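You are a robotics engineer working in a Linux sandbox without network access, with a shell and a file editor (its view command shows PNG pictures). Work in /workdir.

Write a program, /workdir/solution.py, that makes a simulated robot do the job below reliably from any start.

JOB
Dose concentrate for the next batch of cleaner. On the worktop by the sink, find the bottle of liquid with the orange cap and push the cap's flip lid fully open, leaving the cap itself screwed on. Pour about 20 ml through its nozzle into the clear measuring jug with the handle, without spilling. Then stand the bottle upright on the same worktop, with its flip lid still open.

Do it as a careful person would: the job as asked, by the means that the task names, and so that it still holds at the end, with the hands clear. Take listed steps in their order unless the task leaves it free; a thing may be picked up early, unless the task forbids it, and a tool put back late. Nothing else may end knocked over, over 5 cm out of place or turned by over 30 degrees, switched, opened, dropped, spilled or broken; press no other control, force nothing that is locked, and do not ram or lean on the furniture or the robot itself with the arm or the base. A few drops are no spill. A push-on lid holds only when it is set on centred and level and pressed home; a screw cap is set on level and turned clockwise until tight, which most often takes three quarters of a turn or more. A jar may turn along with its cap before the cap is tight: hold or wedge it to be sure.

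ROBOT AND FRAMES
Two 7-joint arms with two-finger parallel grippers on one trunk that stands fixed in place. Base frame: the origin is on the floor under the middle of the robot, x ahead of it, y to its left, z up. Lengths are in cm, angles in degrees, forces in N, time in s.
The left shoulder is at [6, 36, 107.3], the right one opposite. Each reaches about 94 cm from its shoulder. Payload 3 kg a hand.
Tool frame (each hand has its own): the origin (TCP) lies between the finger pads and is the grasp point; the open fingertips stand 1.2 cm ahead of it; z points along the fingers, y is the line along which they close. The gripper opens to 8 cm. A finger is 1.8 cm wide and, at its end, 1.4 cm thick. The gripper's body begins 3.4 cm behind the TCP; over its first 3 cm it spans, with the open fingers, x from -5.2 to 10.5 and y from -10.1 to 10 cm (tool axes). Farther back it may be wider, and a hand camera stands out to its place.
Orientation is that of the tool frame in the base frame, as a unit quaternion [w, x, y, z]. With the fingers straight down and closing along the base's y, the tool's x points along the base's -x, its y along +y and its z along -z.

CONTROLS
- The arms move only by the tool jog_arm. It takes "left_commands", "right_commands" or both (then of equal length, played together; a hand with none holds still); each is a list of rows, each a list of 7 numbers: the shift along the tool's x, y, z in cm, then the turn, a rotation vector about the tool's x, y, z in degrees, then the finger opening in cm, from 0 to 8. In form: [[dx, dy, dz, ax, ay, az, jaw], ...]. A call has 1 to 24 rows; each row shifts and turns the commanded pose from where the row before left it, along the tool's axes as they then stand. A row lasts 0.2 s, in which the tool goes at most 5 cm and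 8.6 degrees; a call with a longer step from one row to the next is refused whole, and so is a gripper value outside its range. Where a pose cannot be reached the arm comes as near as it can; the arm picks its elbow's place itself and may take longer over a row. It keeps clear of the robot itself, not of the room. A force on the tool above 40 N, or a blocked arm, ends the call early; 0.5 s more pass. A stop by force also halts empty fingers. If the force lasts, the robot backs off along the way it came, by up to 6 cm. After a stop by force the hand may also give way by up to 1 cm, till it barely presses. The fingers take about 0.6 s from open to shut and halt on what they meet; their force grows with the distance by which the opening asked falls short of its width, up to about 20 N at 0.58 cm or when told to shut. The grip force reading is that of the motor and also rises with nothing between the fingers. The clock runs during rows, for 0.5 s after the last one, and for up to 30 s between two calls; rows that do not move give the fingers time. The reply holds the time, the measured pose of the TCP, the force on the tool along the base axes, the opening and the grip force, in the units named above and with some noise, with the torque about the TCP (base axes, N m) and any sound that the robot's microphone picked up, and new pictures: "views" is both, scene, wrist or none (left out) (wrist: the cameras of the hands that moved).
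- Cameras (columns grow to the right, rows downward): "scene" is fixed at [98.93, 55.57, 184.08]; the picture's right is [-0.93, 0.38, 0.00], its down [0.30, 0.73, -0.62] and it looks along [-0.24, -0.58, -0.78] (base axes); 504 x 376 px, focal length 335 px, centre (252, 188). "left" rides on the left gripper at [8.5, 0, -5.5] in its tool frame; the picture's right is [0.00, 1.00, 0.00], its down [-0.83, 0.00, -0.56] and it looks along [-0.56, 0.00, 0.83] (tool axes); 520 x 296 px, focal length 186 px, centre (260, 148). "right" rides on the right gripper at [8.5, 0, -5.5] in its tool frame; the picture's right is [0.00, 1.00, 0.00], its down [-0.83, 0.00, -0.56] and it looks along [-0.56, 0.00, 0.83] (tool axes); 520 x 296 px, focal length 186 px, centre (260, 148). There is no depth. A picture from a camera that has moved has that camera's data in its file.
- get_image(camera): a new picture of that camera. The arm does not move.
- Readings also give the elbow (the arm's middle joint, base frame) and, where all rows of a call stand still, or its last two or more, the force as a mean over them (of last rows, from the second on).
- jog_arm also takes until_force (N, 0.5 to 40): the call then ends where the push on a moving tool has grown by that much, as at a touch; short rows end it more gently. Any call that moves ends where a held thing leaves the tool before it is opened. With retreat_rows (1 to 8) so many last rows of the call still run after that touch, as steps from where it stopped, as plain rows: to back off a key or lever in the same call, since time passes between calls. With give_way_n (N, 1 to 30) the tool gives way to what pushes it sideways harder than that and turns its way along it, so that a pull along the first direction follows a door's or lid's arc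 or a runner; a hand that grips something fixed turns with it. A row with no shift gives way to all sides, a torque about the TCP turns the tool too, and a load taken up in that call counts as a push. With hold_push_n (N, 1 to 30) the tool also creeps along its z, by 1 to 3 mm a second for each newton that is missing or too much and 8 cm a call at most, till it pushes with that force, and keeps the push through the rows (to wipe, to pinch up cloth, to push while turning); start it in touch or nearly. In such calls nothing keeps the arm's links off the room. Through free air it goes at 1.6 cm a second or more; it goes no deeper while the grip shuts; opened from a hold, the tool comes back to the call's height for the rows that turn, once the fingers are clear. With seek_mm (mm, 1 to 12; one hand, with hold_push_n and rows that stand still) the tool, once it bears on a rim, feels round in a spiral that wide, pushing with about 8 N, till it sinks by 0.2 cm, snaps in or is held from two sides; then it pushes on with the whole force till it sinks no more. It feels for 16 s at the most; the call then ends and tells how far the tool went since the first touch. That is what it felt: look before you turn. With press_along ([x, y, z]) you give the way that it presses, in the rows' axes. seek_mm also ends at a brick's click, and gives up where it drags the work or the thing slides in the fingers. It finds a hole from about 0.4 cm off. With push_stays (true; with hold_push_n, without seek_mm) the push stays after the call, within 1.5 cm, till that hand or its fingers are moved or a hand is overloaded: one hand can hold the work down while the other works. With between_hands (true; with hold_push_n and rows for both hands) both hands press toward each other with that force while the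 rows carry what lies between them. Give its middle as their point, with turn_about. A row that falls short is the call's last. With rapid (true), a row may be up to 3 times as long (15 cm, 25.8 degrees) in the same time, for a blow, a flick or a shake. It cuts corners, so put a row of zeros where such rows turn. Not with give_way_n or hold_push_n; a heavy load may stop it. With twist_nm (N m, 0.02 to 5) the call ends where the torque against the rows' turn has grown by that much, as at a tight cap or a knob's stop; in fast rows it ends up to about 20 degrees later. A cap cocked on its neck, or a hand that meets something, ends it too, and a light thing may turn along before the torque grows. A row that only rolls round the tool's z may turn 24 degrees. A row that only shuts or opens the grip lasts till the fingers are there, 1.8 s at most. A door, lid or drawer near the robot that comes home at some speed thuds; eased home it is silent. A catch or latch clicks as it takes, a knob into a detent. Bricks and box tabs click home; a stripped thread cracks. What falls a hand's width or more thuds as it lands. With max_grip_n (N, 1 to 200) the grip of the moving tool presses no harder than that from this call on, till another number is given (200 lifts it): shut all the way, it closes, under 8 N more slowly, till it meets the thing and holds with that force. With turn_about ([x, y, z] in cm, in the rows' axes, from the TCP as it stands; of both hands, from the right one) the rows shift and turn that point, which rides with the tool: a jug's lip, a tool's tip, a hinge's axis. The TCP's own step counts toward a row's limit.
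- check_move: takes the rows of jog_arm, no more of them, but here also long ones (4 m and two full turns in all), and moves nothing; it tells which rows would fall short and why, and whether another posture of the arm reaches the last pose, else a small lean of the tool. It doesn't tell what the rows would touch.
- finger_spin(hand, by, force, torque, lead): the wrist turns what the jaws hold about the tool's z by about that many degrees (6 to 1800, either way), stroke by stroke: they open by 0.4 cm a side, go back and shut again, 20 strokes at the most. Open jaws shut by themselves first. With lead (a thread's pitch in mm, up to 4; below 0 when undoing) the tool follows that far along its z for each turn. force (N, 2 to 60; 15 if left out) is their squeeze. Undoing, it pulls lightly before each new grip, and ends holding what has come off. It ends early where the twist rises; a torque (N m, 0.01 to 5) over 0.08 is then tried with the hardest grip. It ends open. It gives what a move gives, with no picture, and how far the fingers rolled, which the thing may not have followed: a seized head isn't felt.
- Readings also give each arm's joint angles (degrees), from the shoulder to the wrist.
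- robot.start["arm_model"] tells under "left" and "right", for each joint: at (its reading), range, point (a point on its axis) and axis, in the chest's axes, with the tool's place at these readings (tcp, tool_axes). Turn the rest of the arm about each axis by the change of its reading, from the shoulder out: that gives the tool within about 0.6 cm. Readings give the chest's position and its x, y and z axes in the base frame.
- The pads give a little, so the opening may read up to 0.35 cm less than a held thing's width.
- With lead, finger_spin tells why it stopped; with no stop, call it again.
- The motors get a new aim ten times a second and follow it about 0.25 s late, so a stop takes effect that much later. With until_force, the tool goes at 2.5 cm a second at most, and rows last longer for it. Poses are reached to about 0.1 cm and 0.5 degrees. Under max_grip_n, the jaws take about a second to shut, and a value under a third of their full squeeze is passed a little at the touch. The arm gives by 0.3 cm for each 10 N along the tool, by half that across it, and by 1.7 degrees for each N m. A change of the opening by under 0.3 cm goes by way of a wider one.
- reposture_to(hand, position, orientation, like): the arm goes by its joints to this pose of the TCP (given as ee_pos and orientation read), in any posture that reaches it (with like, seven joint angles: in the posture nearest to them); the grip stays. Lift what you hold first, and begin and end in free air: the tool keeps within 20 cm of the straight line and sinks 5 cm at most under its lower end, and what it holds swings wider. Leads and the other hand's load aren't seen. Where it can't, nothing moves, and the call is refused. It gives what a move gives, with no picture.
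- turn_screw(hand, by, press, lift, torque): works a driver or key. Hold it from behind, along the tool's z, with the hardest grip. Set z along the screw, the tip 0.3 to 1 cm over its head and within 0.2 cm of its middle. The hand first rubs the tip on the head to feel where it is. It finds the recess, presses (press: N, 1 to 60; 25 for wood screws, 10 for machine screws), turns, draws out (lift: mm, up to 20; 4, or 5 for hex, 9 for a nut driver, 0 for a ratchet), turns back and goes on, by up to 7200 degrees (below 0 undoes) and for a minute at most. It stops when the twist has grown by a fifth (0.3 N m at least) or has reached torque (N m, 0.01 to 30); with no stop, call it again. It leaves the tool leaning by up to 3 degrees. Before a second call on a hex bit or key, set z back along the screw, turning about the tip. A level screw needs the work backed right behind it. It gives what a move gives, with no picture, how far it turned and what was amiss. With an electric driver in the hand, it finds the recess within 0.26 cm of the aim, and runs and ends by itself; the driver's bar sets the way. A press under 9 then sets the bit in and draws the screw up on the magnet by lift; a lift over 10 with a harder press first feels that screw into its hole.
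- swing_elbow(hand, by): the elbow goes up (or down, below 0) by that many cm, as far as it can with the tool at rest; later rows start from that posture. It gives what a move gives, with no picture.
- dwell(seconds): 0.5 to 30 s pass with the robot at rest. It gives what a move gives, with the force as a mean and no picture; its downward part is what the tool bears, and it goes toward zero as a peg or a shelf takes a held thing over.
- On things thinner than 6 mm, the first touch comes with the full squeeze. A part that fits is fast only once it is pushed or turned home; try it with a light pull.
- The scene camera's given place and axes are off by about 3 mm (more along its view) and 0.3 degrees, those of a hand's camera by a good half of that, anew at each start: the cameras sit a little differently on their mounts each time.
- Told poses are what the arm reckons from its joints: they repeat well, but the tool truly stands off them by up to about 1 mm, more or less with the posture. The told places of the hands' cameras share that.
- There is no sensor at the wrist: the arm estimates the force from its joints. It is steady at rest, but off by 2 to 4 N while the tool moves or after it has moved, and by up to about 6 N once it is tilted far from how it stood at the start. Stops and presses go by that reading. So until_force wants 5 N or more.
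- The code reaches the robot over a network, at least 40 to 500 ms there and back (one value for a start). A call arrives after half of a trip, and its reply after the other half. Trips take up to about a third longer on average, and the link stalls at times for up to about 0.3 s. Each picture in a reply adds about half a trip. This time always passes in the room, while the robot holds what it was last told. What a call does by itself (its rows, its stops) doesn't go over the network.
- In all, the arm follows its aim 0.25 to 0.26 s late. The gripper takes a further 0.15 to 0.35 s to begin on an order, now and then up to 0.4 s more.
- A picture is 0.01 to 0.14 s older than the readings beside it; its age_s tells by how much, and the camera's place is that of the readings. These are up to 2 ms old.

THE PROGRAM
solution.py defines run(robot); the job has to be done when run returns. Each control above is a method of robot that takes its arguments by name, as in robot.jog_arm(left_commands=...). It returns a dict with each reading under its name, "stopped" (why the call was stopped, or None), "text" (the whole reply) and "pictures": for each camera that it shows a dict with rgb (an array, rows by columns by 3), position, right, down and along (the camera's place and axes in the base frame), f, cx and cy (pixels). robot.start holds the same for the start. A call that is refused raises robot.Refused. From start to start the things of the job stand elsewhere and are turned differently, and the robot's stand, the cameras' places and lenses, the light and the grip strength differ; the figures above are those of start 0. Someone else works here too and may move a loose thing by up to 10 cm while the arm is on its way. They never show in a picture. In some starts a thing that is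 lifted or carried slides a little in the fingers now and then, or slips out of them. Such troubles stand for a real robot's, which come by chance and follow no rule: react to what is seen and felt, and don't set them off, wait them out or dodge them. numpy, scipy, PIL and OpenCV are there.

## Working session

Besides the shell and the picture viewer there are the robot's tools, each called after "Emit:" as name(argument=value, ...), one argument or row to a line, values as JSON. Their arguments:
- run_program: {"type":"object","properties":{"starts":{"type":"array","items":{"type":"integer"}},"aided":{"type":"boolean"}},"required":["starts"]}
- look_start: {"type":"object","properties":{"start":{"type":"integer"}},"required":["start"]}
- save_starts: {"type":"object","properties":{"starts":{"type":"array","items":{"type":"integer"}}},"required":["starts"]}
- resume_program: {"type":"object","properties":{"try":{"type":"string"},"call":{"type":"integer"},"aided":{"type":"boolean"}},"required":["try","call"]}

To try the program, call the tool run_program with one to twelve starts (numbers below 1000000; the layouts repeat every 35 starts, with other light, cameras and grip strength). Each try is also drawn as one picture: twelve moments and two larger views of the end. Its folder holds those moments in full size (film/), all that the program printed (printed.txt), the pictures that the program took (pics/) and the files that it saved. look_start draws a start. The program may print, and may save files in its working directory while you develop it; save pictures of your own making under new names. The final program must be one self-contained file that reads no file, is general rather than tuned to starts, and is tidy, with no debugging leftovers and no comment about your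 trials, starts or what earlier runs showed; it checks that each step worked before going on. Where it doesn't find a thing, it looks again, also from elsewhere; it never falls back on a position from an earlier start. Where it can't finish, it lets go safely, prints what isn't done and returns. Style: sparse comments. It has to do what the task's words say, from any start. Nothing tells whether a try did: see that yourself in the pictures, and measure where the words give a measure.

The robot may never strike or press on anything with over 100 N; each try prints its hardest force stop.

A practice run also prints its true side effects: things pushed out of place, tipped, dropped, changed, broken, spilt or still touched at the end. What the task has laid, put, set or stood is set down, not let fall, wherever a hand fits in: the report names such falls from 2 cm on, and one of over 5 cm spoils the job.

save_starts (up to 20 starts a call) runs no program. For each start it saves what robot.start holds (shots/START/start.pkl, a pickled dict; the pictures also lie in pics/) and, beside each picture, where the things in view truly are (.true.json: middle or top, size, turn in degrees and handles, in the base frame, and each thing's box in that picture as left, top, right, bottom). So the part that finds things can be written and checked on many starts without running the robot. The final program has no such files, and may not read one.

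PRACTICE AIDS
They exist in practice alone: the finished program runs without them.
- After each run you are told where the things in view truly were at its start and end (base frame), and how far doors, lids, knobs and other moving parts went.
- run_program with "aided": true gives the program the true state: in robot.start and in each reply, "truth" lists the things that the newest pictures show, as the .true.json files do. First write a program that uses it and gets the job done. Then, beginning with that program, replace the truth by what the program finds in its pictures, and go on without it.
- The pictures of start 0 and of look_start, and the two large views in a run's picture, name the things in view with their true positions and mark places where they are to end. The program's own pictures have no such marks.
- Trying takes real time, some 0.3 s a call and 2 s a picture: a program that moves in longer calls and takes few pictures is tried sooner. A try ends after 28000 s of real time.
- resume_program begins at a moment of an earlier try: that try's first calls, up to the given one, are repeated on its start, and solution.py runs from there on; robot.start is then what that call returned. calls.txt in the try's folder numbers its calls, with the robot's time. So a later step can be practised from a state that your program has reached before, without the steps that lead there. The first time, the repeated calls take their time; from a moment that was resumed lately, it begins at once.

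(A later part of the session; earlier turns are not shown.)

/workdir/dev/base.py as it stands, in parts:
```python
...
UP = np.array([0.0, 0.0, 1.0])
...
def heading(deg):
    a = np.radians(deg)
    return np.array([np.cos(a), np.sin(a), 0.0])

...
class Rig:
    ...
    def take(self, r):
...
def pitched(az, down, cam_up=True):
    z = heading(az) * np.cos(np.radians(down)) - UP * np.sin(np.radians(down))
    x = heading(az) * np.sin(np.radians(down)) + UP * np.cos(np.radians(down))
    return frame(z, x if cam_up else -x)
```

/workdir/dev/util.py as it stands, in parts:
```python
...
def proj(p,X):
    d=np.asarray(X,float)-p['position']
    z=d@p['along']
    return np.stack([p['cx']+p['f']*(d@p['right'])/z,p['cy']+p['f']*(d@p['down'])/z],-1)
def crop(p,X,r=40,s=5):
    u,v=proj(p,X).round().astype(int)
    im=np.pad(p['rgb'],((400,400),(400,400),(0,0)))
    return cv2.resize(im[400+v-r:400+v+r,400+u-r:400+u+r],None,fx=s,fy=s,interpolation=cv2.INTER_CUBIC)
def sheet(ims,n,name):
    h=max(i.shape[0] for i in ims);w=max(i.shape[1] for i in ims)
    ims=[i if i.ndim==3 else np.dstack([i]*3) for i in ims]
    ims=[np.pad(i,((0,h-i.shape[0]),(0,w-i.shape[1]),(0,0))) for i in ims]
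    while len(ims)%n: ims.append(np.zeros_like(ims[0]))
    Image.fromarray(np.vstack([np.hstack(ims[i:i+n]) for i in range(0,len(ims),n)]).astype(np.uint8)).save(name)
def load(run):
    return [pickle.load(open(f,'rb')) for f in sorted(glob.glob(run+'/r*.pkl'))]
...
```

Emit:
run_program(
  starts=[11,16],
  aided=true,
)

```text
start 11: the program ran to its end; ended at 8 s after 4 calls; force stops 0; side effects: none; picture: runs/009_start11/film.png
truly, at the start (base frame, cm): flip lid of the concentrate bottle middle [76.7, -20.2, 107.3], turned to -0.0 degrees (shut 0.0, open 150.0); concentrate bottle middle [76.7, -20.2, 98.8], turned -23.0 degrees; measuring jug middle [67.0, -4.6, 98.2], turned 72.0 degrees; right sink unit worktop top [90.8, -14.2, 91.0], turned -90.0 degrees
truly, at the end (base frame, cm): flip lid of the concentrate bottle middle [76.7, -20.2, 107.3], turned to -0.0 degrees (shut 0.0, open 150.0); concentrate bottle middle [76.7, -20.2, 98.8], turned -23.0 degrees; measuring jug middle [67.0, -4.6, 98.2], turned 72.0 degrees; right sink unit worktop top [90.8, -14.2, 91.0], turned -90.0 degrees; orange cap middle [76.7, -20.2, 106.3], turned -23.0 degrees; stirring paddle middle [96.0, -13.5, 100.1], turned 0.0 degrees; steel pot middle [96.0, -11.5, 96.5], turned 0.0 degrees; flip lid of the empty stock bottle middle [112.0, -9.5, 107.3], turned to -0.0 degrees (shut 0.0, open 150.0); batch pad middle [77.0, -31.0, 91.4], turned -90.0 degrees; white cap middle [112.0, -9.5, 106.3], turned -70.0 degrees; ink pad middle [98.0, -35.0, 91.8], turned -90.0 degrees; tap spout middle [107.0, 48.0, 118.2], turned to 0.0 degrees (shut 0.0, open 60.0); empty stock bottle middle [112.0, -9.5, 98.8], turned -70.0 degrees
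truly, parts that move: flip lid of the concentrate bottle turns from 0 (shut) to 150 (open) degrees: -0 at the start, -0 to -0 on the way, -0 at the end; flip lid of the empty stock bottle turns from 0 (shut) to 150 (open) degrees: -0 at the start, -0 to -0 on the way, -0 at the end; tap spout turns from 0 (shut) to 60 (open) degrees: 0 at the start, 0 to 0 on the way, 0 at the end
[([61.96, 22.0, 122.04], [18.8, 3.0, -4.9, 92.9, 0.3, 84.2, 13.9]), ([61.95, -15.94, 122.07], [8.0, 6.6, 12.7, 88.4, -1.5, 85.3, 20.7])]
[([66.03, 20.06, 128.11], [11.8, -12.0, 2.1, 124.0, -14.7, 13.6, -162.7]), ([65.97, -15.94, 128.05], [-2.3, -10.6, 19.2, 121.7, -16.0, 14.5, -157.4])]
[([80.03, 15.99, 125.84], [13.1, 15.9, 2.6, 87.8, -8.6, 31.6, -168.9]), ([80.08, -15.99, 125.93], [-0.7, 16.8, 18.6, 87.3, -16.5, 32.4, -164.6])]

start 16: the program ran to its end; ended at 10 s after 4 calls; force stops 0; side effects: none; picture: runs/009_start16/film.png
truly, at the start (base frame, cm): flip lid of the concentrate bottle middle [81.7, -18.7, 107.3], turned to -0.0 degrees (shut 0.0, open 150.0); concentrate bottle middle [81.7, -18.7, 98.8], turned -174.0 degrees; measuring jug middle [81.4, -1.7, 98.2], turned -75.0 degrees; right sink unit worktop top [85.8, -14.2, 91.0], turned -90.0 degrees; orange cap middle [81.7, -18.7, 106.3], turned -174.0 degrees; batch pad middle [72.0, -31.0, 91.4], turned -90.0 degrees
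truly, at the end (base frame, cm): flip lid of the concentrate bottle middle [81.7, -18.7, 107.3], turned to -0.0 degrees (shut 0.0, open 150.0); concentrate bottle middle [81.7, -18.7, 98.8], turned -174.0 degrees; measuring jug middle [81.4, -1.7, 98.2], turned -75.0 degrees; right sink unit worktop top [85.8, -14.2, 91.0], turned -90.0 degrees; orange cap middle [81.7, -18.7, 106.3], turned -174.0 degrees; stirring paddle middle [91.0, -19.9, 100.1], turned 0.0 degrees; steel pot middle [91.0, -17.9, 96.5], turned 0.0 degrees; flip lid of the empty stock bottle middle [107.0, -15.9, 107.3], turned to -0.0 degrees (shut 0.0, open 150.0); white cap middle [107.0, -15.9, 106.3], turned -70.0 degrees; batch pad middle [72.0, -31.0, 91.4], turned -90.0 degrees; empty stock bottle middle [107.0, -15.9, 98.8], turned -70.0 degrees; tap spout middle [102.0, 48.0, 118.2], turned to 0.0 degrees (shut 0.0, open 60.0); ink pad middle [93.0, -35.0, 91.8], turned -90.0 degrees; rubber stamp middle [107.0, -31.0, 94.4], turned 0.0 degrees
truly, parts that move: flip lid of the concentrate bottle turns from 0 (shut) to 150 (open) degrees: -0 at the start, -0 to -0 on the way, -0 at the end; flip lid of the empty stock bottle turns from 0 (shut) to 150 (open) degrees: -0 at the start, -0 to -0 on the way, -0 at the end; tap spout turns from 0 (shut) to 60 (open) degrees: 0 at the start, 0 to 0 on the way, 0 at the end
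[([62.01, 22.0, 122.08], [13.2, 3.2, 0.9, 92.5, 0.0, 84.6, 13.9]), ([61.99, -16.0, 121.99], [10.9, 6.3, 9.4, 88.7, -1.1, 85.0, 20.4])]
[([66.05, 20.03, 128.02], [7.7, -12.0, 6.2, 124.1, -12.0, 13.5, -165.1]), ([65.9, -15.98, 128.08], [0.5, -10.6, 16.3, 122.1, -16.8, 13.7, -157.4])]
[([79.97, 16.09, 126.12], [9.1, 15.9, 7.2, 87.6, -10.6, 32.0, -167.9]), ([80.03, -16.06, 126.11], [1.7, 16.5, 15.9, 87.0, -15.3, 33.1, -165.0])]
```

```bash
cd /workdir/dev; python3 -c "
from util import *
ps=[]
for d in sorted(glob.glob('../runs/009*')):
  rs=load(d)
  ps+=[r['pictures'][c]['rgb'] for c in ('right','left') for r in rs]
sheet(ps,4,'../pics/m.png')
"
```

```text
(no output)
```

View /workdir/pics/m.png

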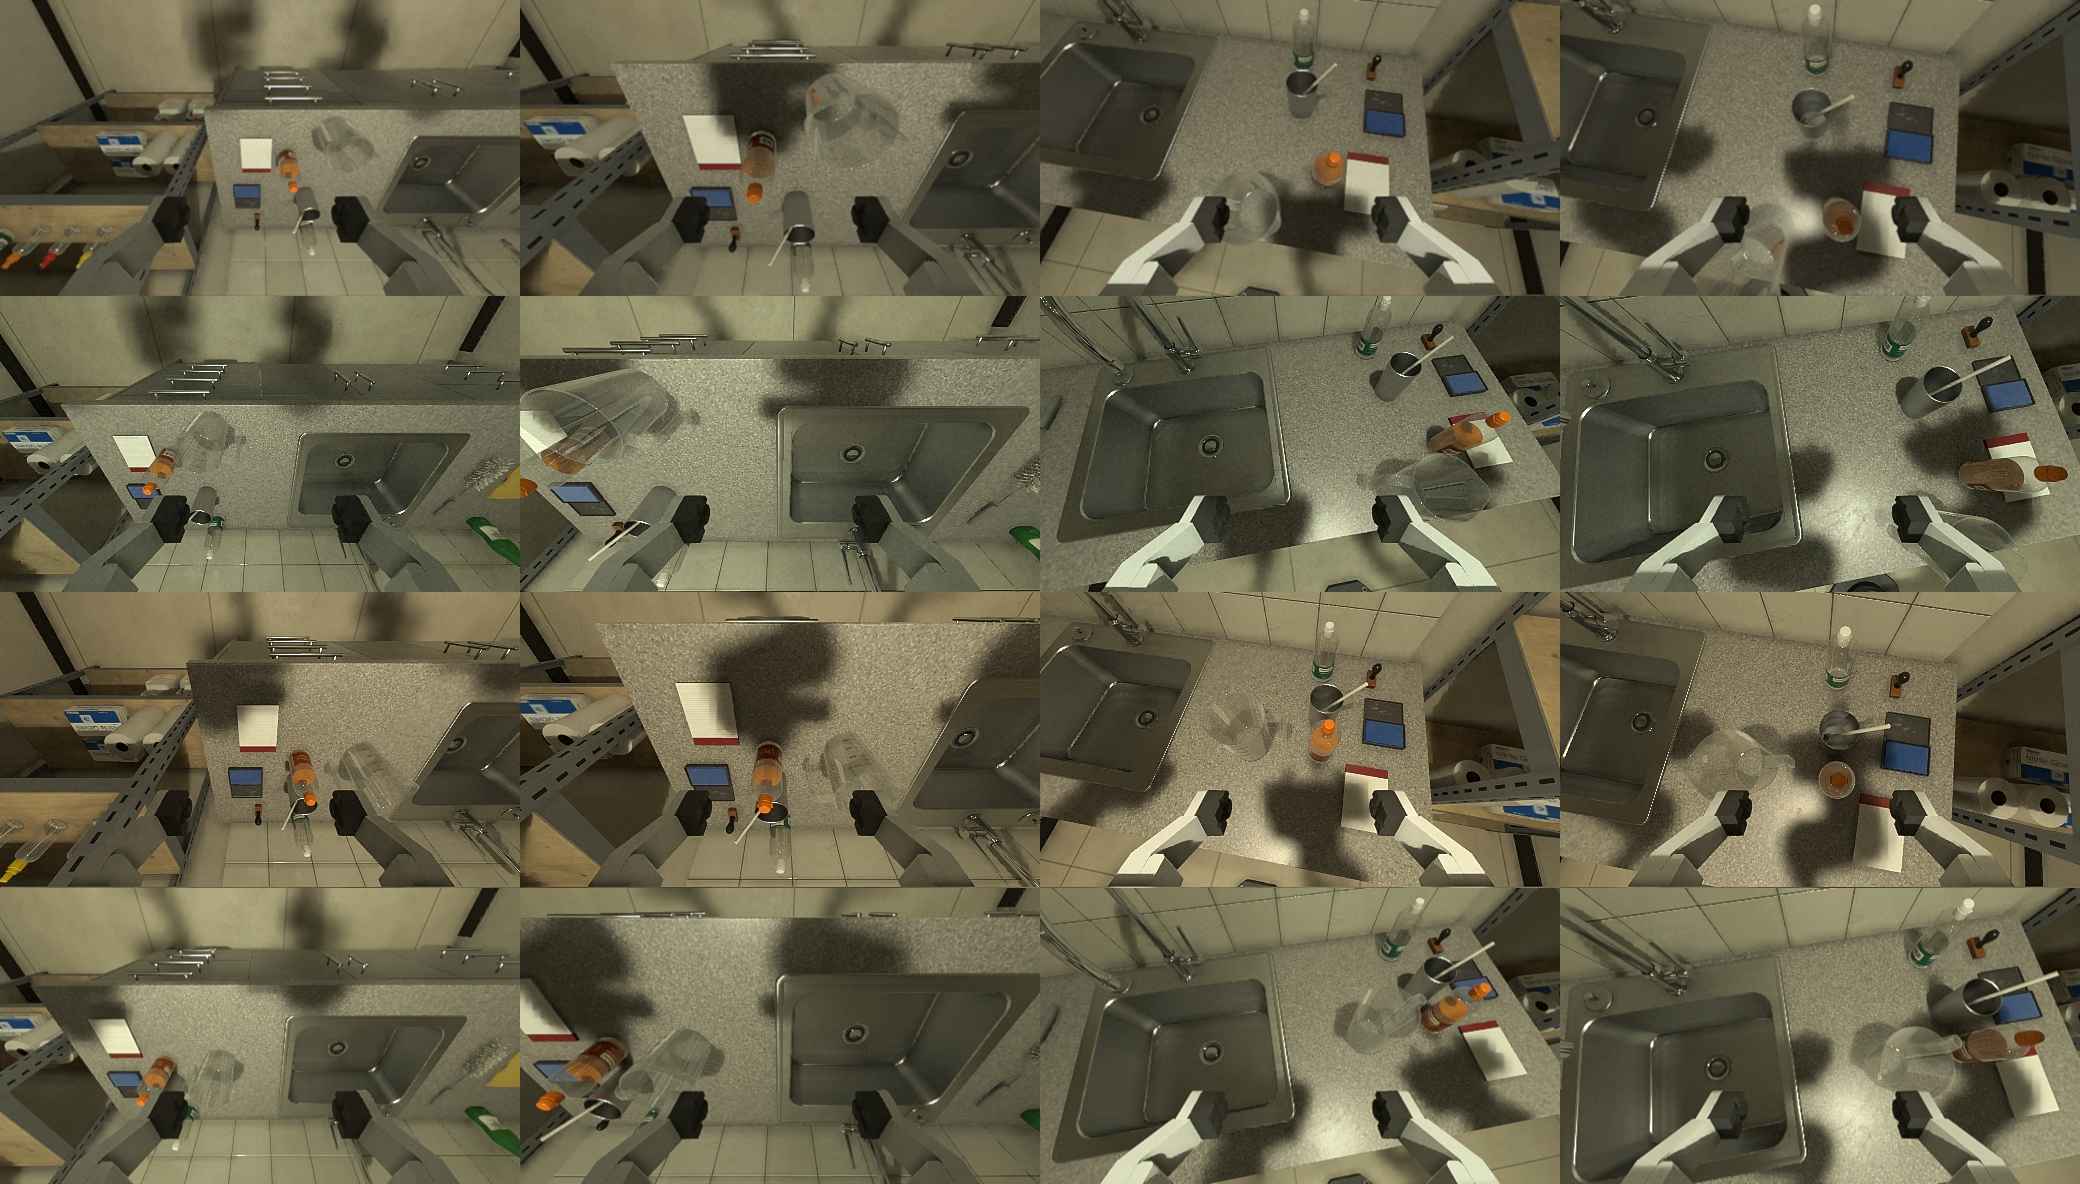

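```bash
cd /workdir/dev; python3 -c "
from util import *
ps=[]
for d,J in (('../runs/009_start11',[66.2,-7.1,97]),('../runs/009_start16',[80.7,0.9,97])):
  rs=load(d)
  for r,c in ((rs[0],'scene'),(rs[1],'right'),(rs[2],'right'),(rs[2],'left')):
    p=dict(r['pictures'][c])
    g=np.log(p['rgb'].astype(np.float32).mean(2)+8)
    ps.append(crop(p,J,66,2.5))
    hp=g-cv2.GaussianBlur(g,(0,0),1.2)
    e=cv2.GaussianBlur(np.abs(hp),(0,0),1.5)
    q=dict(p);q['rgb']=np.dstack([np.clip(e*3000,0,255).astype(np.uint8)]*3);ps.append(crop(q,J,66,2.5))
    b=cv2.GaussianBlur(g,(0,0),1.2)
    m=np.hypot(cv2.Sobel(b,cv2.CV_32F,1,0),cv2.Sobel(b,cv2.CV_32F,0,1))
    q['rgb']=np.dstack([np.clip(m*600,0,255).astype(np.uint8)]*3);ps.append(crop(q,J,66,2.5))
sheet(ps,6,'../pics/m.png')
"
```

```text
(no output)
```

View /workdir/pics/m.png

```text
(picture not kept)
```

```bash
cd /workdir; ls . dev runs; cat > dev/e7.py <<'E'

def run(robot):
    g = Rig(robot)
    def both(way, views='wrist'):
        rows = {h: g.rows(h, [w], 4.5, 8) for h, w in way.items()}
        n = max(map(len, rows.values())) + 1
        for h in rows:
            rows[h] += [[0, 0, 0, 0, 0, 0, 8]] * (n - len(rows[h]))
        r = g.take(robot.jog_arm(**{h + '_commands': v for h, v in rows.items()}, views=views))
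    g.take(robot.jog_arm(left_commands=[[0, 0, 0, 0, 0, 20, 8]] * 9, right_commands=[[0, 0, 0, 0, 0, -20, 8]] * 9))
    both({'left': (np.array([56, 20, 121.]), pitched(-25, 25)), 'right': (np.array([56, -18, 121.]), pitched(25, 25))})
    both({'left': (np.array([72, 16, 124.]), pitched(-20, 42)), 'right': (np.array([72, -14, 124.]), pitched(20, 42))})
E
cat dev/base.py dev/e7.py > solution.py
```

```text
.:
dev
pics
runs
shots
solution.py
start0
summ.py

dev:
base.py
e1.py
e2.py
e3.py
e4.py
e5.py
e6.py
e7.py
k2.py
kin.py
util.py

runs:
002_start0
003_start0
004_start0
005_start0
006_start0
007_start0
008_start11
008_start16
009_start11
009_start16
```

Emit:
run_program(
  starts=[0,1,2,3,4,5,6,7,8,9,12,13],
  aided=true,
)

```text
start 0: the program ran to its end; ended at 7 s after 3 calls; force stops 0; side effects: none; picture: runs/010_start0/film.png
truly, at the start (base frame, cm): flip lid of the concentrate bottle middle [70.1, -14.5, 107.3], turned to -0.0 degrees (shut 0.0, open 150.0); concentrate bottle middle [70.1, -14.5, 98.8], turned 118.0 degrees; measuring jug middle [88.2, 0.6, 98.2], turned -166.0 degrees; right sink unit worktop top [85.8, -9.2, 91.0], turned -90.0 degrees; orange cap middle [70.1, -14.5, 106.3], turned 118.0 degrees; black spray head middle [86.6, -63.0, 117.3], turned -90.0 degrees; black-topped spray bottle middle [86.6, -63.0, 114.4], turned -90.0 degrees; batch pad middle [72.0, -26.0, 91.4], turned -90.0 degrees
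truly, at the end (base frame, cm): flip lid of the concentrate bottle middle [70.1, -14.5, 107.3], turned to -0.0 degrees (shut 0.0, open 150.0); concentrate bottle middle [70.1, -14.5, 98.8], turned 118.0 degrees; measuring jug middle [88.2, 0.6, 98.2], turned -166.0 degrees; right sink unit worktop top [85.8, -9.2, 91.0], turned -90.0 degrees; orange cap middle [70.1, -14.5, 106.3], turned 118.0 degrees; stirring paddle middle [91.0, -17.3, 100.1], turned 0.0 degrees; steel pot middle [91.0, -15.3, 96.5], turned 0.0 degrees; batch pad middle [72.0, -26.0, 91.4], turned -90.0 degrees; flip lid of the empty stock bottle middle [107.0, -13.3, 107.3], turned to -0.0 degrees (shut 0.0, open 150.0); white cap middle [107.0, -13.3, 106.3], turned -70.0 degrees; ink pad middle [93.0, -30.0, 91.8], turned -90.0 degrees; empty stock bottle middle [107.0, -13.3, 98.8], turned -70.0 degrees
truly, parts that move: flip lid of the concentrate bottle turns from 0 (shut) to 150 (open) degrees: -0 at the start, -0 to -0 on the way, -0 at the end; flip lid of the empty stock bottle turns from 0 (shut) to 150 (open) degrees: -0 at the start, -0 to -0 on the way, -0 at the end

start 1: the program ran to its end; ended at 7 s after 3 calls; force stops 0; side effects: none; picture: runs/010_start1/film.png
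truly, at the start (base frame, cm): flip lid of the concentrate bottle middle [76.1, -14.8, 107.3], turned to -0.0 degrees (shut 0.0, open 150.0); concentrate bottle middle [76.1, -14.8, 98.8], turned -33.0 degrees; measuring jug middle [76.2, 10.5, 98.2], turned -16.0 degrees; right sink unit worktop top [90.8, -9.2, 91.0], turned -90.0 degrees; orange cap middle [76.1, -14.8, 106.3], turned -33.0 degrees; batch pad middle [77.0, -26.0, 91.4], turned -90.0 degrees
truly, at the end (base frame, cm): flip lid of the concentrate bottle middle [76.1, -14.8, 107.3], turned to -0.0 degrees (shut 0.0, open 150.0); concentrate bottle middle [76.1, -14.8, 98.8], turned -33.0 degrees; measuring jug middle [76.2, 10.5, 98.2], turned -16.0 degrees; right sink unit worktop top [90.8, -9.2, 91.0], turned -90.0 degrees; orange cap middle [76.1, -14.8, 106.3], turned -33.0 degrees; stirring paddle middle [96.0, -15.2, 100.1], turned 0.0 degrees; batch pad middle [77.0, -26.0, 91.4], turned -90.0 degrees; steel pot middle [96.0, -13.2, 96.5], turned 0.0 degrees; flip lid of the empty stock bottle middle [112.0, -11.2, 107.3], turned to -0.0 degrees (shut 0.0, open 150.0); ink pad middle [98.0, -30.0, 91.8], turned -90.0 degrees; white cap middle [112.0, -11.2, 106.3], turned -70.0 degrees
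truly, parts that move: flip lid of the concentrate bottle turns from 0 (shut) to 150 (open) degrees: -0 at the start, -0 to -0 on the way, -0 at the end; flip lid of the empty stock bottle turns from 0 (shut) to 150 (open) degrees: -0 at the start, -0 to -0 on the way, -0 at the end

start 2: the program ran to its end; ended at 7 s after 3 calls; force stops 0; side effects: none; picture: runs/010_start2/film.png
truly, at the start (base frame, cm): flip lid of the concentrate bottle middle [86.4, -20.9, 107.3], turned to -0.0 degrees (shut 0.0, open 150.0); concentrate bottle middle [86.4, -20.9, 98.8], turned -8.0 degrees; measuring jug middle [86.8, 12.3, 98.2], turned -31.0 degrees; right sink unit worktop top [95.8, -14.2, 91.0], turned -90.0 degrees
truly, at the end (base frame, cm): flip lid of the concentrate bottle middle [86.4, -20.9, 107.3], turned to -0.0 degrees (shut 0.0, open 150.0); concentrate bottle middle [86.4, -20.9, 98.8], turned -8.0 degrees; measuring jug middle [86.8, 12.3, 98.2], turned -31.0 degrees; right sink unit worktop top [95.8, -14.2, 91.0], turned -90.0 degrees; orange cap middle [86.4, -20.9, 106.3], turned -8.0 degrees; batch pad middle [82.0, -31.0, 91.4], turned -90.0 degrees; stirring paddle middle [101.0, -20.8, 100.1], turned 0.0 degrees; steel pot middle [101.0, -18.8, 96.5], turned 0.0 degrees
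truly, parts that move: flip lid of the concentrate bottle turns from 0 (shut) to 150 (open) degrees: -0 at the start, -0 to -0 on the way, -0 at the end

start 3: the program ran to its end; ended at 7 s after 3 calls; force stops 0; side effects: none; picture: runs/010_start3/film.png
truly, at the start (base frame, cm): flip lid of the concentrate bottle middle [79.2, -11.8, 107.3], turned to -0.0 degrees (shut 0.0, open 150.0); concentrate bottle middle [79.2, -11.8, 98.8], turned -142.0 degrees; measuring jug middle [66.6, -0.5, 98.2], turned 92.0 degrees; right sink unit worktop top [90.8, -14.2, 91.0], turned -90.0 degrees; orange cap middle [79.2, -11.8, 106.3], turned -142.0 degrees
truly, at the end (base frame, cm): flip lid of the concentrate bottle middle [79.2, -11.8, 107.3], turned to -0.0 degrees (shut 0.0, open 150.0); concentrate bottle middle [79.2, -11.8, 98.8], turned -142.0 degrees; measuring jug middle [66.6, -0.5, 98.2], turned 92.0 degrees; right sink unit worktop top [90.8, -14.2, 91.0], turned -90.0 degrees; orange cap middle [79.2, -11.8, 106.3], turned -142.0 degrees; stirring paddle middle [96.0, -20.7, 100.1], turned 0.0 degrees; batch pad middle [77.0, -31.0, 91.4], turned -90.0 degrees; steel pot middle [96.0, -18.7, 96.5], turned 0.0 degrees; flip lid of the empty stock bottle middle [112.0, -16.7, 107.3], turned to -0.0 degrees (shut 0.0, open 150.0); white cap middle [112.0, -16.7, 106.3], turned -70.0 degrees
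truly, parts that move: flip lid of the concentrate bottle turns from 0 (shut) to 150 (open) degrees: -0 at the start, -0 to -0 on the way, -0 at the end; flip lid of the empty stock bottle turns from 0 (shut) to 150 (open) degrees: -0 at the start, -0 to -0 on the way, -0 at the end

start 4: the program ran to its end; ended at 8 s after 3 calls; force stops 0; side effects: none; picture: runs/010_start4/film.png
truly, at the start (base frame, cm): flip lid of the concentrate bottle middle [89.3, -17.4, 107.3], turned to -0.0 degrees (shut 0.0, open 150.0); concentrate bottle middle [89.3, -17.4, 98.8], turned 38.0 degrees; measuring jug middle [87.2, -0.9, 98.2], turned -3.0 degrees; right sink unit worktop top [95.8, -14.2, 91.0], turned -90.0 degrees
truly, at the end (base frame, cm): flip lid of the concentrate bottle middle [89.3, -17.4, 107.3], turned to -0.0 degrees (shut 0.0, open 150.0); concentrate bottle middle [89.3, -17.4, 98.8], turned 38.0 degrees; measuring jug middle [87.2, -0.9, 98.2], turned -3.0 degrees; right sink unit worktop top [95.8, -14.2, 91.0], turned -90.0 degrees; orange cap middle [89.3, -17.4, 106.3], turned 38.0 degrees; batch pad middle [82.0, -31.0, 91.4], turned -90.0 degrees; stirring paddle middle [106.1, -17.0, 100.1], turned 0.0 degrees; steel pot middle [106.1, -15.0, 96.5], turned 0.0 degrees
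truly, parts that move: flip lid of the concentrate bottle turns from 0 (shut) to 150 (open) degrees: -0 at the start, -0 to -0 on the way, -0 at the end

start 5: the program ran to its end; ended at 9 s after 3 calls; force stops 0; side effects: none; picture: runs/010_start5/film.png
truly, at the start (base frame, cm): flip lid of the concentrate bottle middle [75.6, -16.1, 107.3], turned to -0.0 degrees (shut 0.0, open 150.0); concentrate bottle middle [75.6, -16.1, 98.8], turned 163.0 degrees; measuring jug middle [78.4, -0.3, 98.2], turned 10.0 degrees; right sink unit worktop top [85.8, -14.2, 91.0], turned -90.0 degrees; orange cap middle [75.6, -16.1, 106.3], turned 163.0 degrees; black spray head middle [86.6, -68.0, 117.3], turned -90.0 degrees
truly, at the end (base frame, cm): flip lid of the concentrate bottle middle [75.6, -16.1, 107.3], turned to -0.0 degrees (shut 0.0, open 150.0); concentrate bottle middle [75.6, -16.1, 98.8], turned 163.0 degrees; measuring jug middle [78.4, -0.3, 98.2], turned 10.0 degrees; right sink unit worktop top [85.8, -14.2, 91.0], turned -90.0 degrees; orange cap middle [75.6, -16.1, 106.3], turned 163.0 degrees; stirring paddle middle [88.3, -17.0, 100.1], turned 0.0 degrees; steel pot middle [88.3, -15.0, 96.5], turned 0.0 degrees; flip lid of the empty stock bottle middle [104.3, -13.0, 107.3], turned to -0.0 degrees (shut 0.0, open 150.0); batch pad middle [72.0, -31.0, 91.4], turned -90.0 degrees; white cap middle [104.3, -13.0, 106.3], turned -70.0 degrees; empty stock bottle middle [104.3, -13.0, 98.8], turned -70.0 degrees; ink pad middle [93.0, -35.0, 91.8], turned -90.0 degrees; tap spout middle [102.0, 48.0, 118.2], turned to 0.0 degrees (shut 0.0, open 60.0)
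truly, parts that move: flip lid of the concentrate bottle turns from 0 (shut) to 150 (open) degrees: -0 at the start, -0 to -0 on the way, -0 at the end; flip lid of the empty stock bottle turns from 0 (shut) to 150 (open) degrees: -0 at the start, -0 to -0 on the way, -0 at the end; tap spout turns from 0 (shut) to 60 (open) degrees: 0 at the start, 0 to 0 on the way, 0 at the end

start 6: the program ran to its end; ended at 8 s after 3 calls; force stops 0; side effects: none; picture: runs/010_start6/film.png
truly, at the start (base frame, cm): flip lid of the concentrate bottle middle [77.8, -10.2, 107.3], turned to -0.0 degrees (shut 0.0, open 150.0); concentrate bottle middle [77.8, -10.2, 98.8], turned -23.0 degrees; measuring jug middle [63.7, 4.1, 98.2], turned -95.0 degrees; right sink unit worktop top [85.8, -9.2, 91.0], turned -90.0 degrees
truly, at the end (base frame, cm): flip lid of the concentrate bottle middle [77.8, -10.2, 107.3], turned to -0.0 degrees (shut 0.0, open 150.0); concentrate bottle middle [77.8, -10.2, 98.8], turned -23.0 degrees; measuring jug middle [63.7, 4.1, 98.2], turned -95.0 degrees; right sink unit worktop top [85.8, -9.2, 91.0], turned -90.0 degrees; orange cap middle [77.8, -10.2, 106.3], turned -23.0 degrees; stirring paddle middle [91.0, -14.7, 100.1], turned 0.0 degrees; steel pot middle [91.0, -12.7, 96.5], turned 0.0 degrees; batch pad middle [72.0, -26.0, 91.4], turned -90.0 degrees; flip lid of the empty stock bottle middle [107.0, -10.7, 107.3], turned to -0.0 degrees (shut 0.0, open 150.0); white cap middle [107.0, -10.7, 106.3], turned -70.0 degrees; ink pad middle [93.0, -30.0, 91.8], turned -90.0 degrees; empty stock bottle middle [107.0, -10.7, 98.8], turned -70.0 degrees
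truly, parts that move: flip lid of the concentrate bottle turns from 0 (shut) to 150 (open) degrees: -0 at the start, -0 to -0 on the way, -0 at the end; flip lid of the empty stock bottle turns from 0 (shut) to 150 (open) degrees: -0 at the start, -0 to -0 on the way, -0 at the end

start 7: the program ran to its end; ended at 7 s after 3 calls; force stops 0; side effects: none; picture: runs/010_start7/film.png
truly, at the start (base frame, cm): flip lid of the concentrate bottle middle [85.5, -16.8, 107.3], turned to -0.0 degrees (shut 0.0, open 150.0); concentrate bottle middle [85.5, -16.8, 98.8], turned 143.0 degrees; measuring jug middle [80.8, 1.3, 98.2], turned -10.0 degrees; right sink unit worktop top [90.8, -14.2, 91.0], turned -90.0 degrees
truly, at the end (base frame, cm): flip lid of the concentrate bottle middle [85.5, -16.8, 107.3], turned to -0.0 degrees (shut 0.0, open 150.0); concentrate bottle middle [85.5, -16.8, 98.8], turned 143.0 degrees; measuring jug middle [80.8, 1.3, 98.2], turned -10.0 degrees; right sink unit worktop top [90.8, -14.2, 91.0], turned -90.0 degrees; orange cap middle [85.5, -16.8, 106.3], turned 143.0 degrees; batch pad middle [77.0, -31.0, 91.4], turned -90.0 degrees; stirring paddle middle [101.6, -17.0, 100.1], turned 0.0 degrees; steel pot middle [101.6, -15.0, 96.5], turned 0.0 degrees
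truly, parts that move: flip lid of the concentrate bottle turns from 0 (shut) to 150 (open) degrees: -0 at the start, -0 to -0 on the way, -0 at the end

start 8: the program ran to its end; ended at 8 s after 3 calls; force stops 0; side effects: none; picture: runs/010_start8/film.png
truly, at the start (base frame, cm): flip lid of the concentrate bottle middle [81.2, -16.8, 107.3], turned to -0.0 degrees (shut 0.0, open 150.0); concentrate bottle middle [81.2, -16.8, 98.8], turned -80.0 degrees; measuring jug middle [89.1, 9.8, 98.2], turned -10.0 degrees; right sink unit worktop top [90.8, -14.2, 91.0], turned -90.0 degrees; orange cap middle [81.2, -16.8, 106.3], turned -80.0 degrees
truly, at the end (base frame, cm): flip lid of the concentrate bottle middle [81.2, -16.8, 107.3], turned to -0.0 degrees (shut 0.0, open 150.0); concentrate bottle middle [81.2, -16.8, 98.8], turned -80.0 degrees; measuring jug middle [89.1, 9.8, 98.2], turned -10.0 degrees; right sink unit worktop top [90.8, -14.2, 91.0], turned -90.0 degrees; orange cap middle [81.2, -16.8, 106.3], turned -80.0 degrees; stirring paddle middle [91.3, -17.0, 100.1], turned 0.0 degrees; steel pot middle [91.3, -15.0, 96.5], turned 0.0 degrees; batch pad middle [77.0, -31.0, 91.4], turned -90.0 degrees; flip lid of the empty stock bottle middle [107.3, -13.0, 107.3], turned to -0.0 degrees (shut 0.0, open 150.0); white cap middle [107.3, -13.0, 106.3], turned -70.0 degrees; empty stock bottle middle [107.3, -13.0, 98.8], turned -70.0 degrees
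truly, parts that move: flip lid of the concentrate bottle turns from 0 (shut) to 150 (open) degrees: -0 at the start, -0 to -0 on the way, -0 at the end; flip lid of the empty stock bottle turns from 0 (shut) to 150 (open) degrees: -0 at the start, -0 to -0 on the way, -0 at the end

start 9: the program ran to its end; ended at 8 s after 3 calls; force stops 0; side effects: none; picture: runs/010_start9/film.png
truly, at the start (base frame, cm): flip lid of the concentrate bottle middle [83.3, -11.9, 107.3], turned to -0.0 degrees (shut 0.0, open 150.0); concentrate bottle middle [83.3, -11.9, 98.8], turned -78.0 degrees; measuring jug middle [88.4, 18.3, 98.2], turned -180.0 degrees; right sink unit worktop top [90.8, -9.2, 91.0], turned -90.0 degrees
truly, at the end (base frame, cm): flip lid of the concentrate bottle middle [83.3, -11.9, 107.3], turned to -0.0 degrees (shut 0.0, open 150.0); concentrate bottle middle [83.3, -11.9, 98.8], turned -78.0 degrees; measuring jug middle [88.4, 18.3, 98.2], turned -180.0 degrees; right sink unit worktop top [90.8, -9.2, 91.0], turned -90.0 degrees; orange cap middle [83.3, -11.9, 106.3], turned -78.0 degrees; batch pad middle [77.0, -26.0, 91.4], turned -90.0 degrees; stirring paddle middle [99.2, -12.0, 100.1], turned 0.0 degrees; steel pot middle [99.2, -10.0, 96.5], turned 0.0 degrees; ink pad middle [98.0, -30.0, 91.8], turned -90.0 degrees
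truly, parts that move: flip lid of the concentrate bottle turns from 0 (shut) to 150 (open) degrees: -0 at the start, -0 to -0 on the way, -0 at the end

start 12: the program ran to its end; ended at 7 s after 3 calls; force stops 0; side effects: none; picture: runs/010_start12/film.png
truly, at the start (base frame, cm): flip lid of the concentrate bottle middle [74.3, -5.6, 107.3], turned to -0.0 degrees (shut 0.0, open 150.0); concentrate bottle middle [74.3, -5.6, 98.8], turned 22.0 degrees; measuring jug middle [83.1, 24.5, 98.2], turned -4.0 degrees; right sink unit worktop top [85.8, -4.2, 91.0], turned -90.0 degrees; orange cap middle [74.3, -5.6, 106.3], turned 22.0 degrees
truly, at the end (base frame, cm): flip lid of the concentrate bottle middle [74.3, -5.6, 107.3], turned to -0.0 degrees (shut 0.0, open 150.0); concentrate bottle middle [74.3, -5.6, 98.8], turned 22.0 degrees; measuring jug middle [83.1, 24.5, 98.2], turned -4.0 degrees; right sink unit worktop top [85.8, -4.2, 91.0], turned -90.0 degrees; orange cap middle [74.3, -5.6, 106.3], turned 22.0 degrees; batch pad middle [72.0, -21.0, 91.4], turned -90.0 degrees; stirring paddle middle [95.4, -7.0, 100.1], turned 0.0 degrees; steel pot middle [95.4, -5.0, 96.5], turned 0.0 degrees; ink pad middle [93.0, -25.0, 91.8], turned -90.0 degrees; flip lid of the empty stock bottle middle [111.4, -3.0, 107.3], turned to -0.0 degrees (shut 0.0, open 150.0)
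truly, parts that move: flip lid of the concentrate bottle turns from 0 (shut) to 150 (open) degrees: -0 at the start, -0 to -0 on the way, -0 at the end; flip lid of the empty stock bottle turns from 0 (shut) to 150 (open) degrees: -0 at the start, -0 to -0 on the way, -0 at the end

start 13: the program ran to its end; ended at 7 s after 3 calls; force stops 0; side effects: none; picture: runs/010_start13/film.png
truly, at the start (base frame, cm): flip lid of the concentrate bottle middle [81.5, -11.7, 107.3], turned to -0.0 degrees (shut 0.0, open 150.0); concentrate bottle middle [81.5, -11.7, 98.8], turned -30.0 degrees; measuring jug middle [91.9, 10.9, 98.2], turned -69.0 degrees; right sink unit worktop top [90.8, -14.2, 91.0], turned -90.0 degrees; orange cap middle [81.5, -11.7, 106.3], turned -30.0 degrees
truly, at the end (base frame, cm): flip lid of the concentrate bottle middle [81.5, -11.7, 107.3], turned to -0.0 degrees (shut 0.0, open 150.0); concentrate bottle middle [81.5, -11.7, 98.8], turned -30.0 degrees; measuring jug middle [91.9, 10.9, 98.2], turned -69.0 degrees; right sink unit worktop top [90.8, -14.2, 91.0], turned -90.0 degrees; orange cap middle [81.5, -11.7, 106.3], turned -30.0 degrees; stirring paddle middle [91.9, -17.0, 100.1], turned 0.0 degrees; steel pot middle [91.9, -15.0, 96.5], turned 0.0 degrees; batch pad middle [77.0, -31.0, 91.4], turned -90.0 degrees; flip lid of the empty stock bottle middle [107.9, -13.0, 107.3], turned to -0.0 degrees (shut 0.0, open 150.0); white cap middle [107.9, -13.0, 106.3], turned -70.0 degrees; empty stock bottle middle [107.9, -13.0, 98.8], turned -70.0 degrees
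truly, parts that move: flip lid of the concentrate bottle turns from 0 (shut) to 150 (open) degrees: -0 at the start, -0 to -0 on the way, -0 at the end; flip lid of the empty stock bottle turns from 0 (shut) to 150 (open) degrees: -0 at the start, -0 to -0 on the way, -0 at the end
```

```bash
cd /workdir/dev; cat > vis.py <<'E'
from base import *

class View:
    def __init__(self, pic, on_hand):
        self.rgb = np.asarray(pic['rgb'])
        self.eye = np.array(pic['position'], float)
        self.axes = np.array([pic['right'], pic['down'], pic['along']], float)
        self.f = pic['f']
        self.mid = np.array([pic['cx'], pic['cy']]) - 0.5
        self.on_hand = on_hand
        self._edges = None
        h, w = self.rgb.shape[:2]
        self.open = np.ones((h, w), np.float32)
        if on_hand:
            for s in (-1, 1):
                poly = np.array([(66, 46), (104, 46), (190, 125), (215, 150), (125, 150), (88, 102), (66, 90)]) * [s, 1] * self.f / 186.4
                cv2.fillPoly(self.open, [(poly + self.mid).astype(np.int32)], 0)

    def pixel(self, X):
        d = (np.asarray(X, float) - self.eye) @ self.axes.T
        return self.mid + self.f * d[..., :2] / np.maximum(d[..., 2:], 0.1)

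    def edges(self, s1=0.8, s2=1.1, k=1.5):
        if self._edges is None:
            g = cv2.GaussianBlur(np.log(self.rgb.astype(np.float32).mean(2) + 20), (0, 0), s1)
            gx, gy = cv2.Scharr(g, cv2.CV_32F, 1, 0), cv2.Scharr(g, cv2.CV_32F, 0, 1)
            t = cv2.GaussianBlur(np.dstack([gx * gx - gy * gy, 2 * gx * gy, gx * gx + gy * gy]), (0, 0), s2)
            e = t[..., :2] / (t[..., 2:] + k * np.median(t[..., 2]))
            self._edges = (e - cv2.GaussianBlur(e, (0, 0), 8)) * self.open[..., None]
        return self._edges

def sample(im, uv, border=0):
    shape = uv.shape[:-1]
    m = uv.reshape(-1, 2).astype(np.float32)
    n = len(m)
    m = np.concatenate([m, np.zeros((-n % 1024, 2), np.float32)]).reshape(-1, 1024, 2)
    out = cv2.remap(im, m, None, cv2.INTER_LINEAR, borderValue=border)
    return out.reshape(-1, *im.shape[2:])[:n].reshape(*shape, *im.shape[2:])

def along(view, P, T):
    a = view.pixel(P)
    d = view.pixel(P + 0.05 * T) - a
    n = (d ** 2).sum(-1) + 1e-12
    e = sample(view.edges(), a)
    return (e[..., 0] * (d[..., 1] ** 2 - d[..., 0] ** 2) - e[..., 1] * 2 * d[..., 0] * d[..., 1]) / n

def ring(a):
    return np.stack([np.cos(a), np.sin(a), 0 * a], -1)

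def vessel_parts(view, C, r0, r1, h):
    a = np.linspace(0, 2 * np.pi, 48, endpoint=False)
    C = C[:, None]
    rim = along(view, C + r1 * ring(a) + h * UP, ring(a + np.pi / 2)).mean(1)
    foot = along(view, C + r0 * ring(a[::2]) + 0.2 * UP, ring(a[::2] + np.pi / 2)).mean(1)
    d = view.eye - C
    c = (r0 + (r1 - r0) * d[..., 2] / h) / np.hypot(d[..., 0], d[..., 1])
    t = np.linspace(0.05, 0.95, 10)[:, None]
    wall = 0
    for s in (-1, 1):
        u = ring(np.arctan2(d[..., 1], d[..., 0]) + s * np.arccos(np.minimum(c, 1)))
        T = (r1 - r0) * u + h * UP
        wall = wall + along(view, C + r0 * u + t * T, T / h).mean(1) * (c[:, 0] < 1) / 2
    return np.array([rim, foot, wall])
E
cat > data.py <<'E'
from util import *
from vis import *
import json,re
def dataset():
    out=[]
    for d in sorted(glob.glob('../runs/009*')+glob.glob('../runs/010*'),key=lambda s:int(s.split('start')[1])):
        rs=load(d);T={}
        for r in rs:
            for t in r['truth']:T[t['name']]=t
        out.append((int(d.split('start')[1]),[View(p,c!='scene') for r in rs for c,p in sorted(r['pictures'].items())],T))
    return out
E
cat > t1.py <<'E'
from data import *
import time
np.set_printoptions(precision=2,suppress=True,linewidth=200)
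D=dataset();ims=[]
xs=np.arange(55,112,.4);ys=np.arange(-40,40,.4)
C=np.stack([*np.meshgrid(xs,ys,indexing='ij'),np.full((len(xs),len(ys)),91.)],-1).reshape(-1,3)
from scipy.optimize import minimize
for s,V,T in D:
  for name,dim in (('measuring jug',(4.6,5.9,14.5)),('steel pot',(3.5,3.8,11))):
    S=sum(np.array([1,.4,.6])@vessel_parts(v,C,*dim) for v in V)/len(V)
    i=S.argmax();far=np.linalg.norm(C-C[i],axis=1)>3
    j=T[name];h=heading(j['yaw']);
    f=lambda x:-sum(np.array([1,.4,.6])@vessel_parts(v,np.array([[x[0],x[1],91.]]),*x[2:])[:,0] for v in V)/len(V)
    x0=np.array([*C[i][:2],*dim])
    r=minimize(f,x0,method='Nelder-Mead',options=dict(initial_simplex=np.vstack([x0,x0+.3*np.eye(5)]),xatol=.01,fatol=.001))
    e=np.array([*r.x[:2],0])-j['centre']
    print(s,name,'off',np.array([e@h,e@heading(j['yaw']+90)]),'score',np.array([S[i],S[far].max(),-r.fun]),r.x[2:])
    if 'jug' in name: ims.append(np.clip(S.reshape(len(xs),-1)[::-1,::-1]*600+60,0,255))
sheet(ims,5,'../pics/m.png')
E
time python3 t1.py
```

```text
0 measuring jug off [-1.59 -0.11] score [0.47 0.23 0.49] [ 4.78  5.78 14.6 ]
0 steel pot off [0.04 0.17] score [0.84 0.31 0.86] [ 3.27  3.85 10.87]
1 measuring jug off [-1.6   0.07] score [0.57 0.23 0.61] [ 4.82  5.78 14.85]
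1 steel pot off [-0.28  0.35] score [0.83 0.41 0.87] [ 3.33  3.66 11.37]
2 measuring jug off [-1.6  -0.17] score [0.59 0.24 0.63] [ 5.01  5.76 14.54]
2 steel pot off [-0.12 -0.01] score [0.84 0.37 0.86] [ 3.48  3.75 10.82]
3 measuring jug off [-1.55 -0.02] score [0.46 0.21 0.49] [ 4.81  5.84 14.28]
3 steel pot off [-0.22  0.  ] score [0.83 0.38 0.84] [ 3.38  3.74 10.84]
4 measuring jug off [-1.43 -0.09] score [0.46 0.21 0.49] [ 4.86  5.86 14.22]
4 steel pot off [-0.01  0.07] score [0.88 0.25 0.9 ] [ 3.36  3.77 10.8 ]
5 measuring jug off [-1.38 -0.15] score [0.5  0.22 0.54] [ 4.98  5.9  14.43]
5 steel pot off [-0.08  0.01] score [0.89 0.36 0.92] [ 3.32  3.82 10.87]
6 measuring jug off [-1.54 -0.03] score [0.5  0.24 0.52] [ 4.82  5.81 14.53]
6 steel pot off [-0.23 -0.02] score [0.82 0.43 0.85] [ 3.3   3.78 10.92]
7 measuring jug off [-1.4   0.17] score [0.49 0.21 0.54] [ 4.92  5.87 14.29]
7 steel pot off [-0.31  0.37] score [0.97 0.28 0.98] [ 3.37  3.76 11.02]
8 measuring jug off [-1.37  0.34] score [0.5  0.26 0.51] [ 4.86  5.94 14.4 ]
8 steel pot off [-0.05  0.11] score [0.86 0.4  0.89] [ 3.4   3.88 10.66]
9 measuring jug off [-1.77 -0.12] score [0.54 0.26 0.56] [ 4.88  5.91 14.58]
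9 steel pot off [-0.08 -0.04] score [0.93 0.38 0.94] [ 3.38  3.85 10.82]
11 measuring jug off [-1.62 -0.05] score [0.46 0.21 0.48] [ 4.83  5.92 14.38]
11 steel pot off [-0.02  0.03] score [0.94 0.34 0.97] [ 3.36  3.87 10.95]
12 measuring jug off [-1.53 -0.  ] score [0.59 0.28 0.64] [ 4.92  5.85 14.64]
12 steel pot off [-0.04 -0.14] score [0.9  0.44 0.92] [ 3.37  3.68 10.95]
13 measuring jug off [-1.55  0.09] score [0.5  0.22 0.54] [ 4.78  5.8  14.75]
13 steel pot off [-0.    0.02] score [0.77 0.4  0.8 ] [ 3.39  3.8  11.01]
16 measuring jug off [-1.27  0.06] score [0.46 0.19 0.49] [ 4.85  5.81 14.32]
16 steel pot off [ 0.07 -0.14] score [0.75 0.31 0.77] [ 3.39  3.78 10.79]
real	1m2.316s
user	0m58.971s
sys	0m5.293s
```

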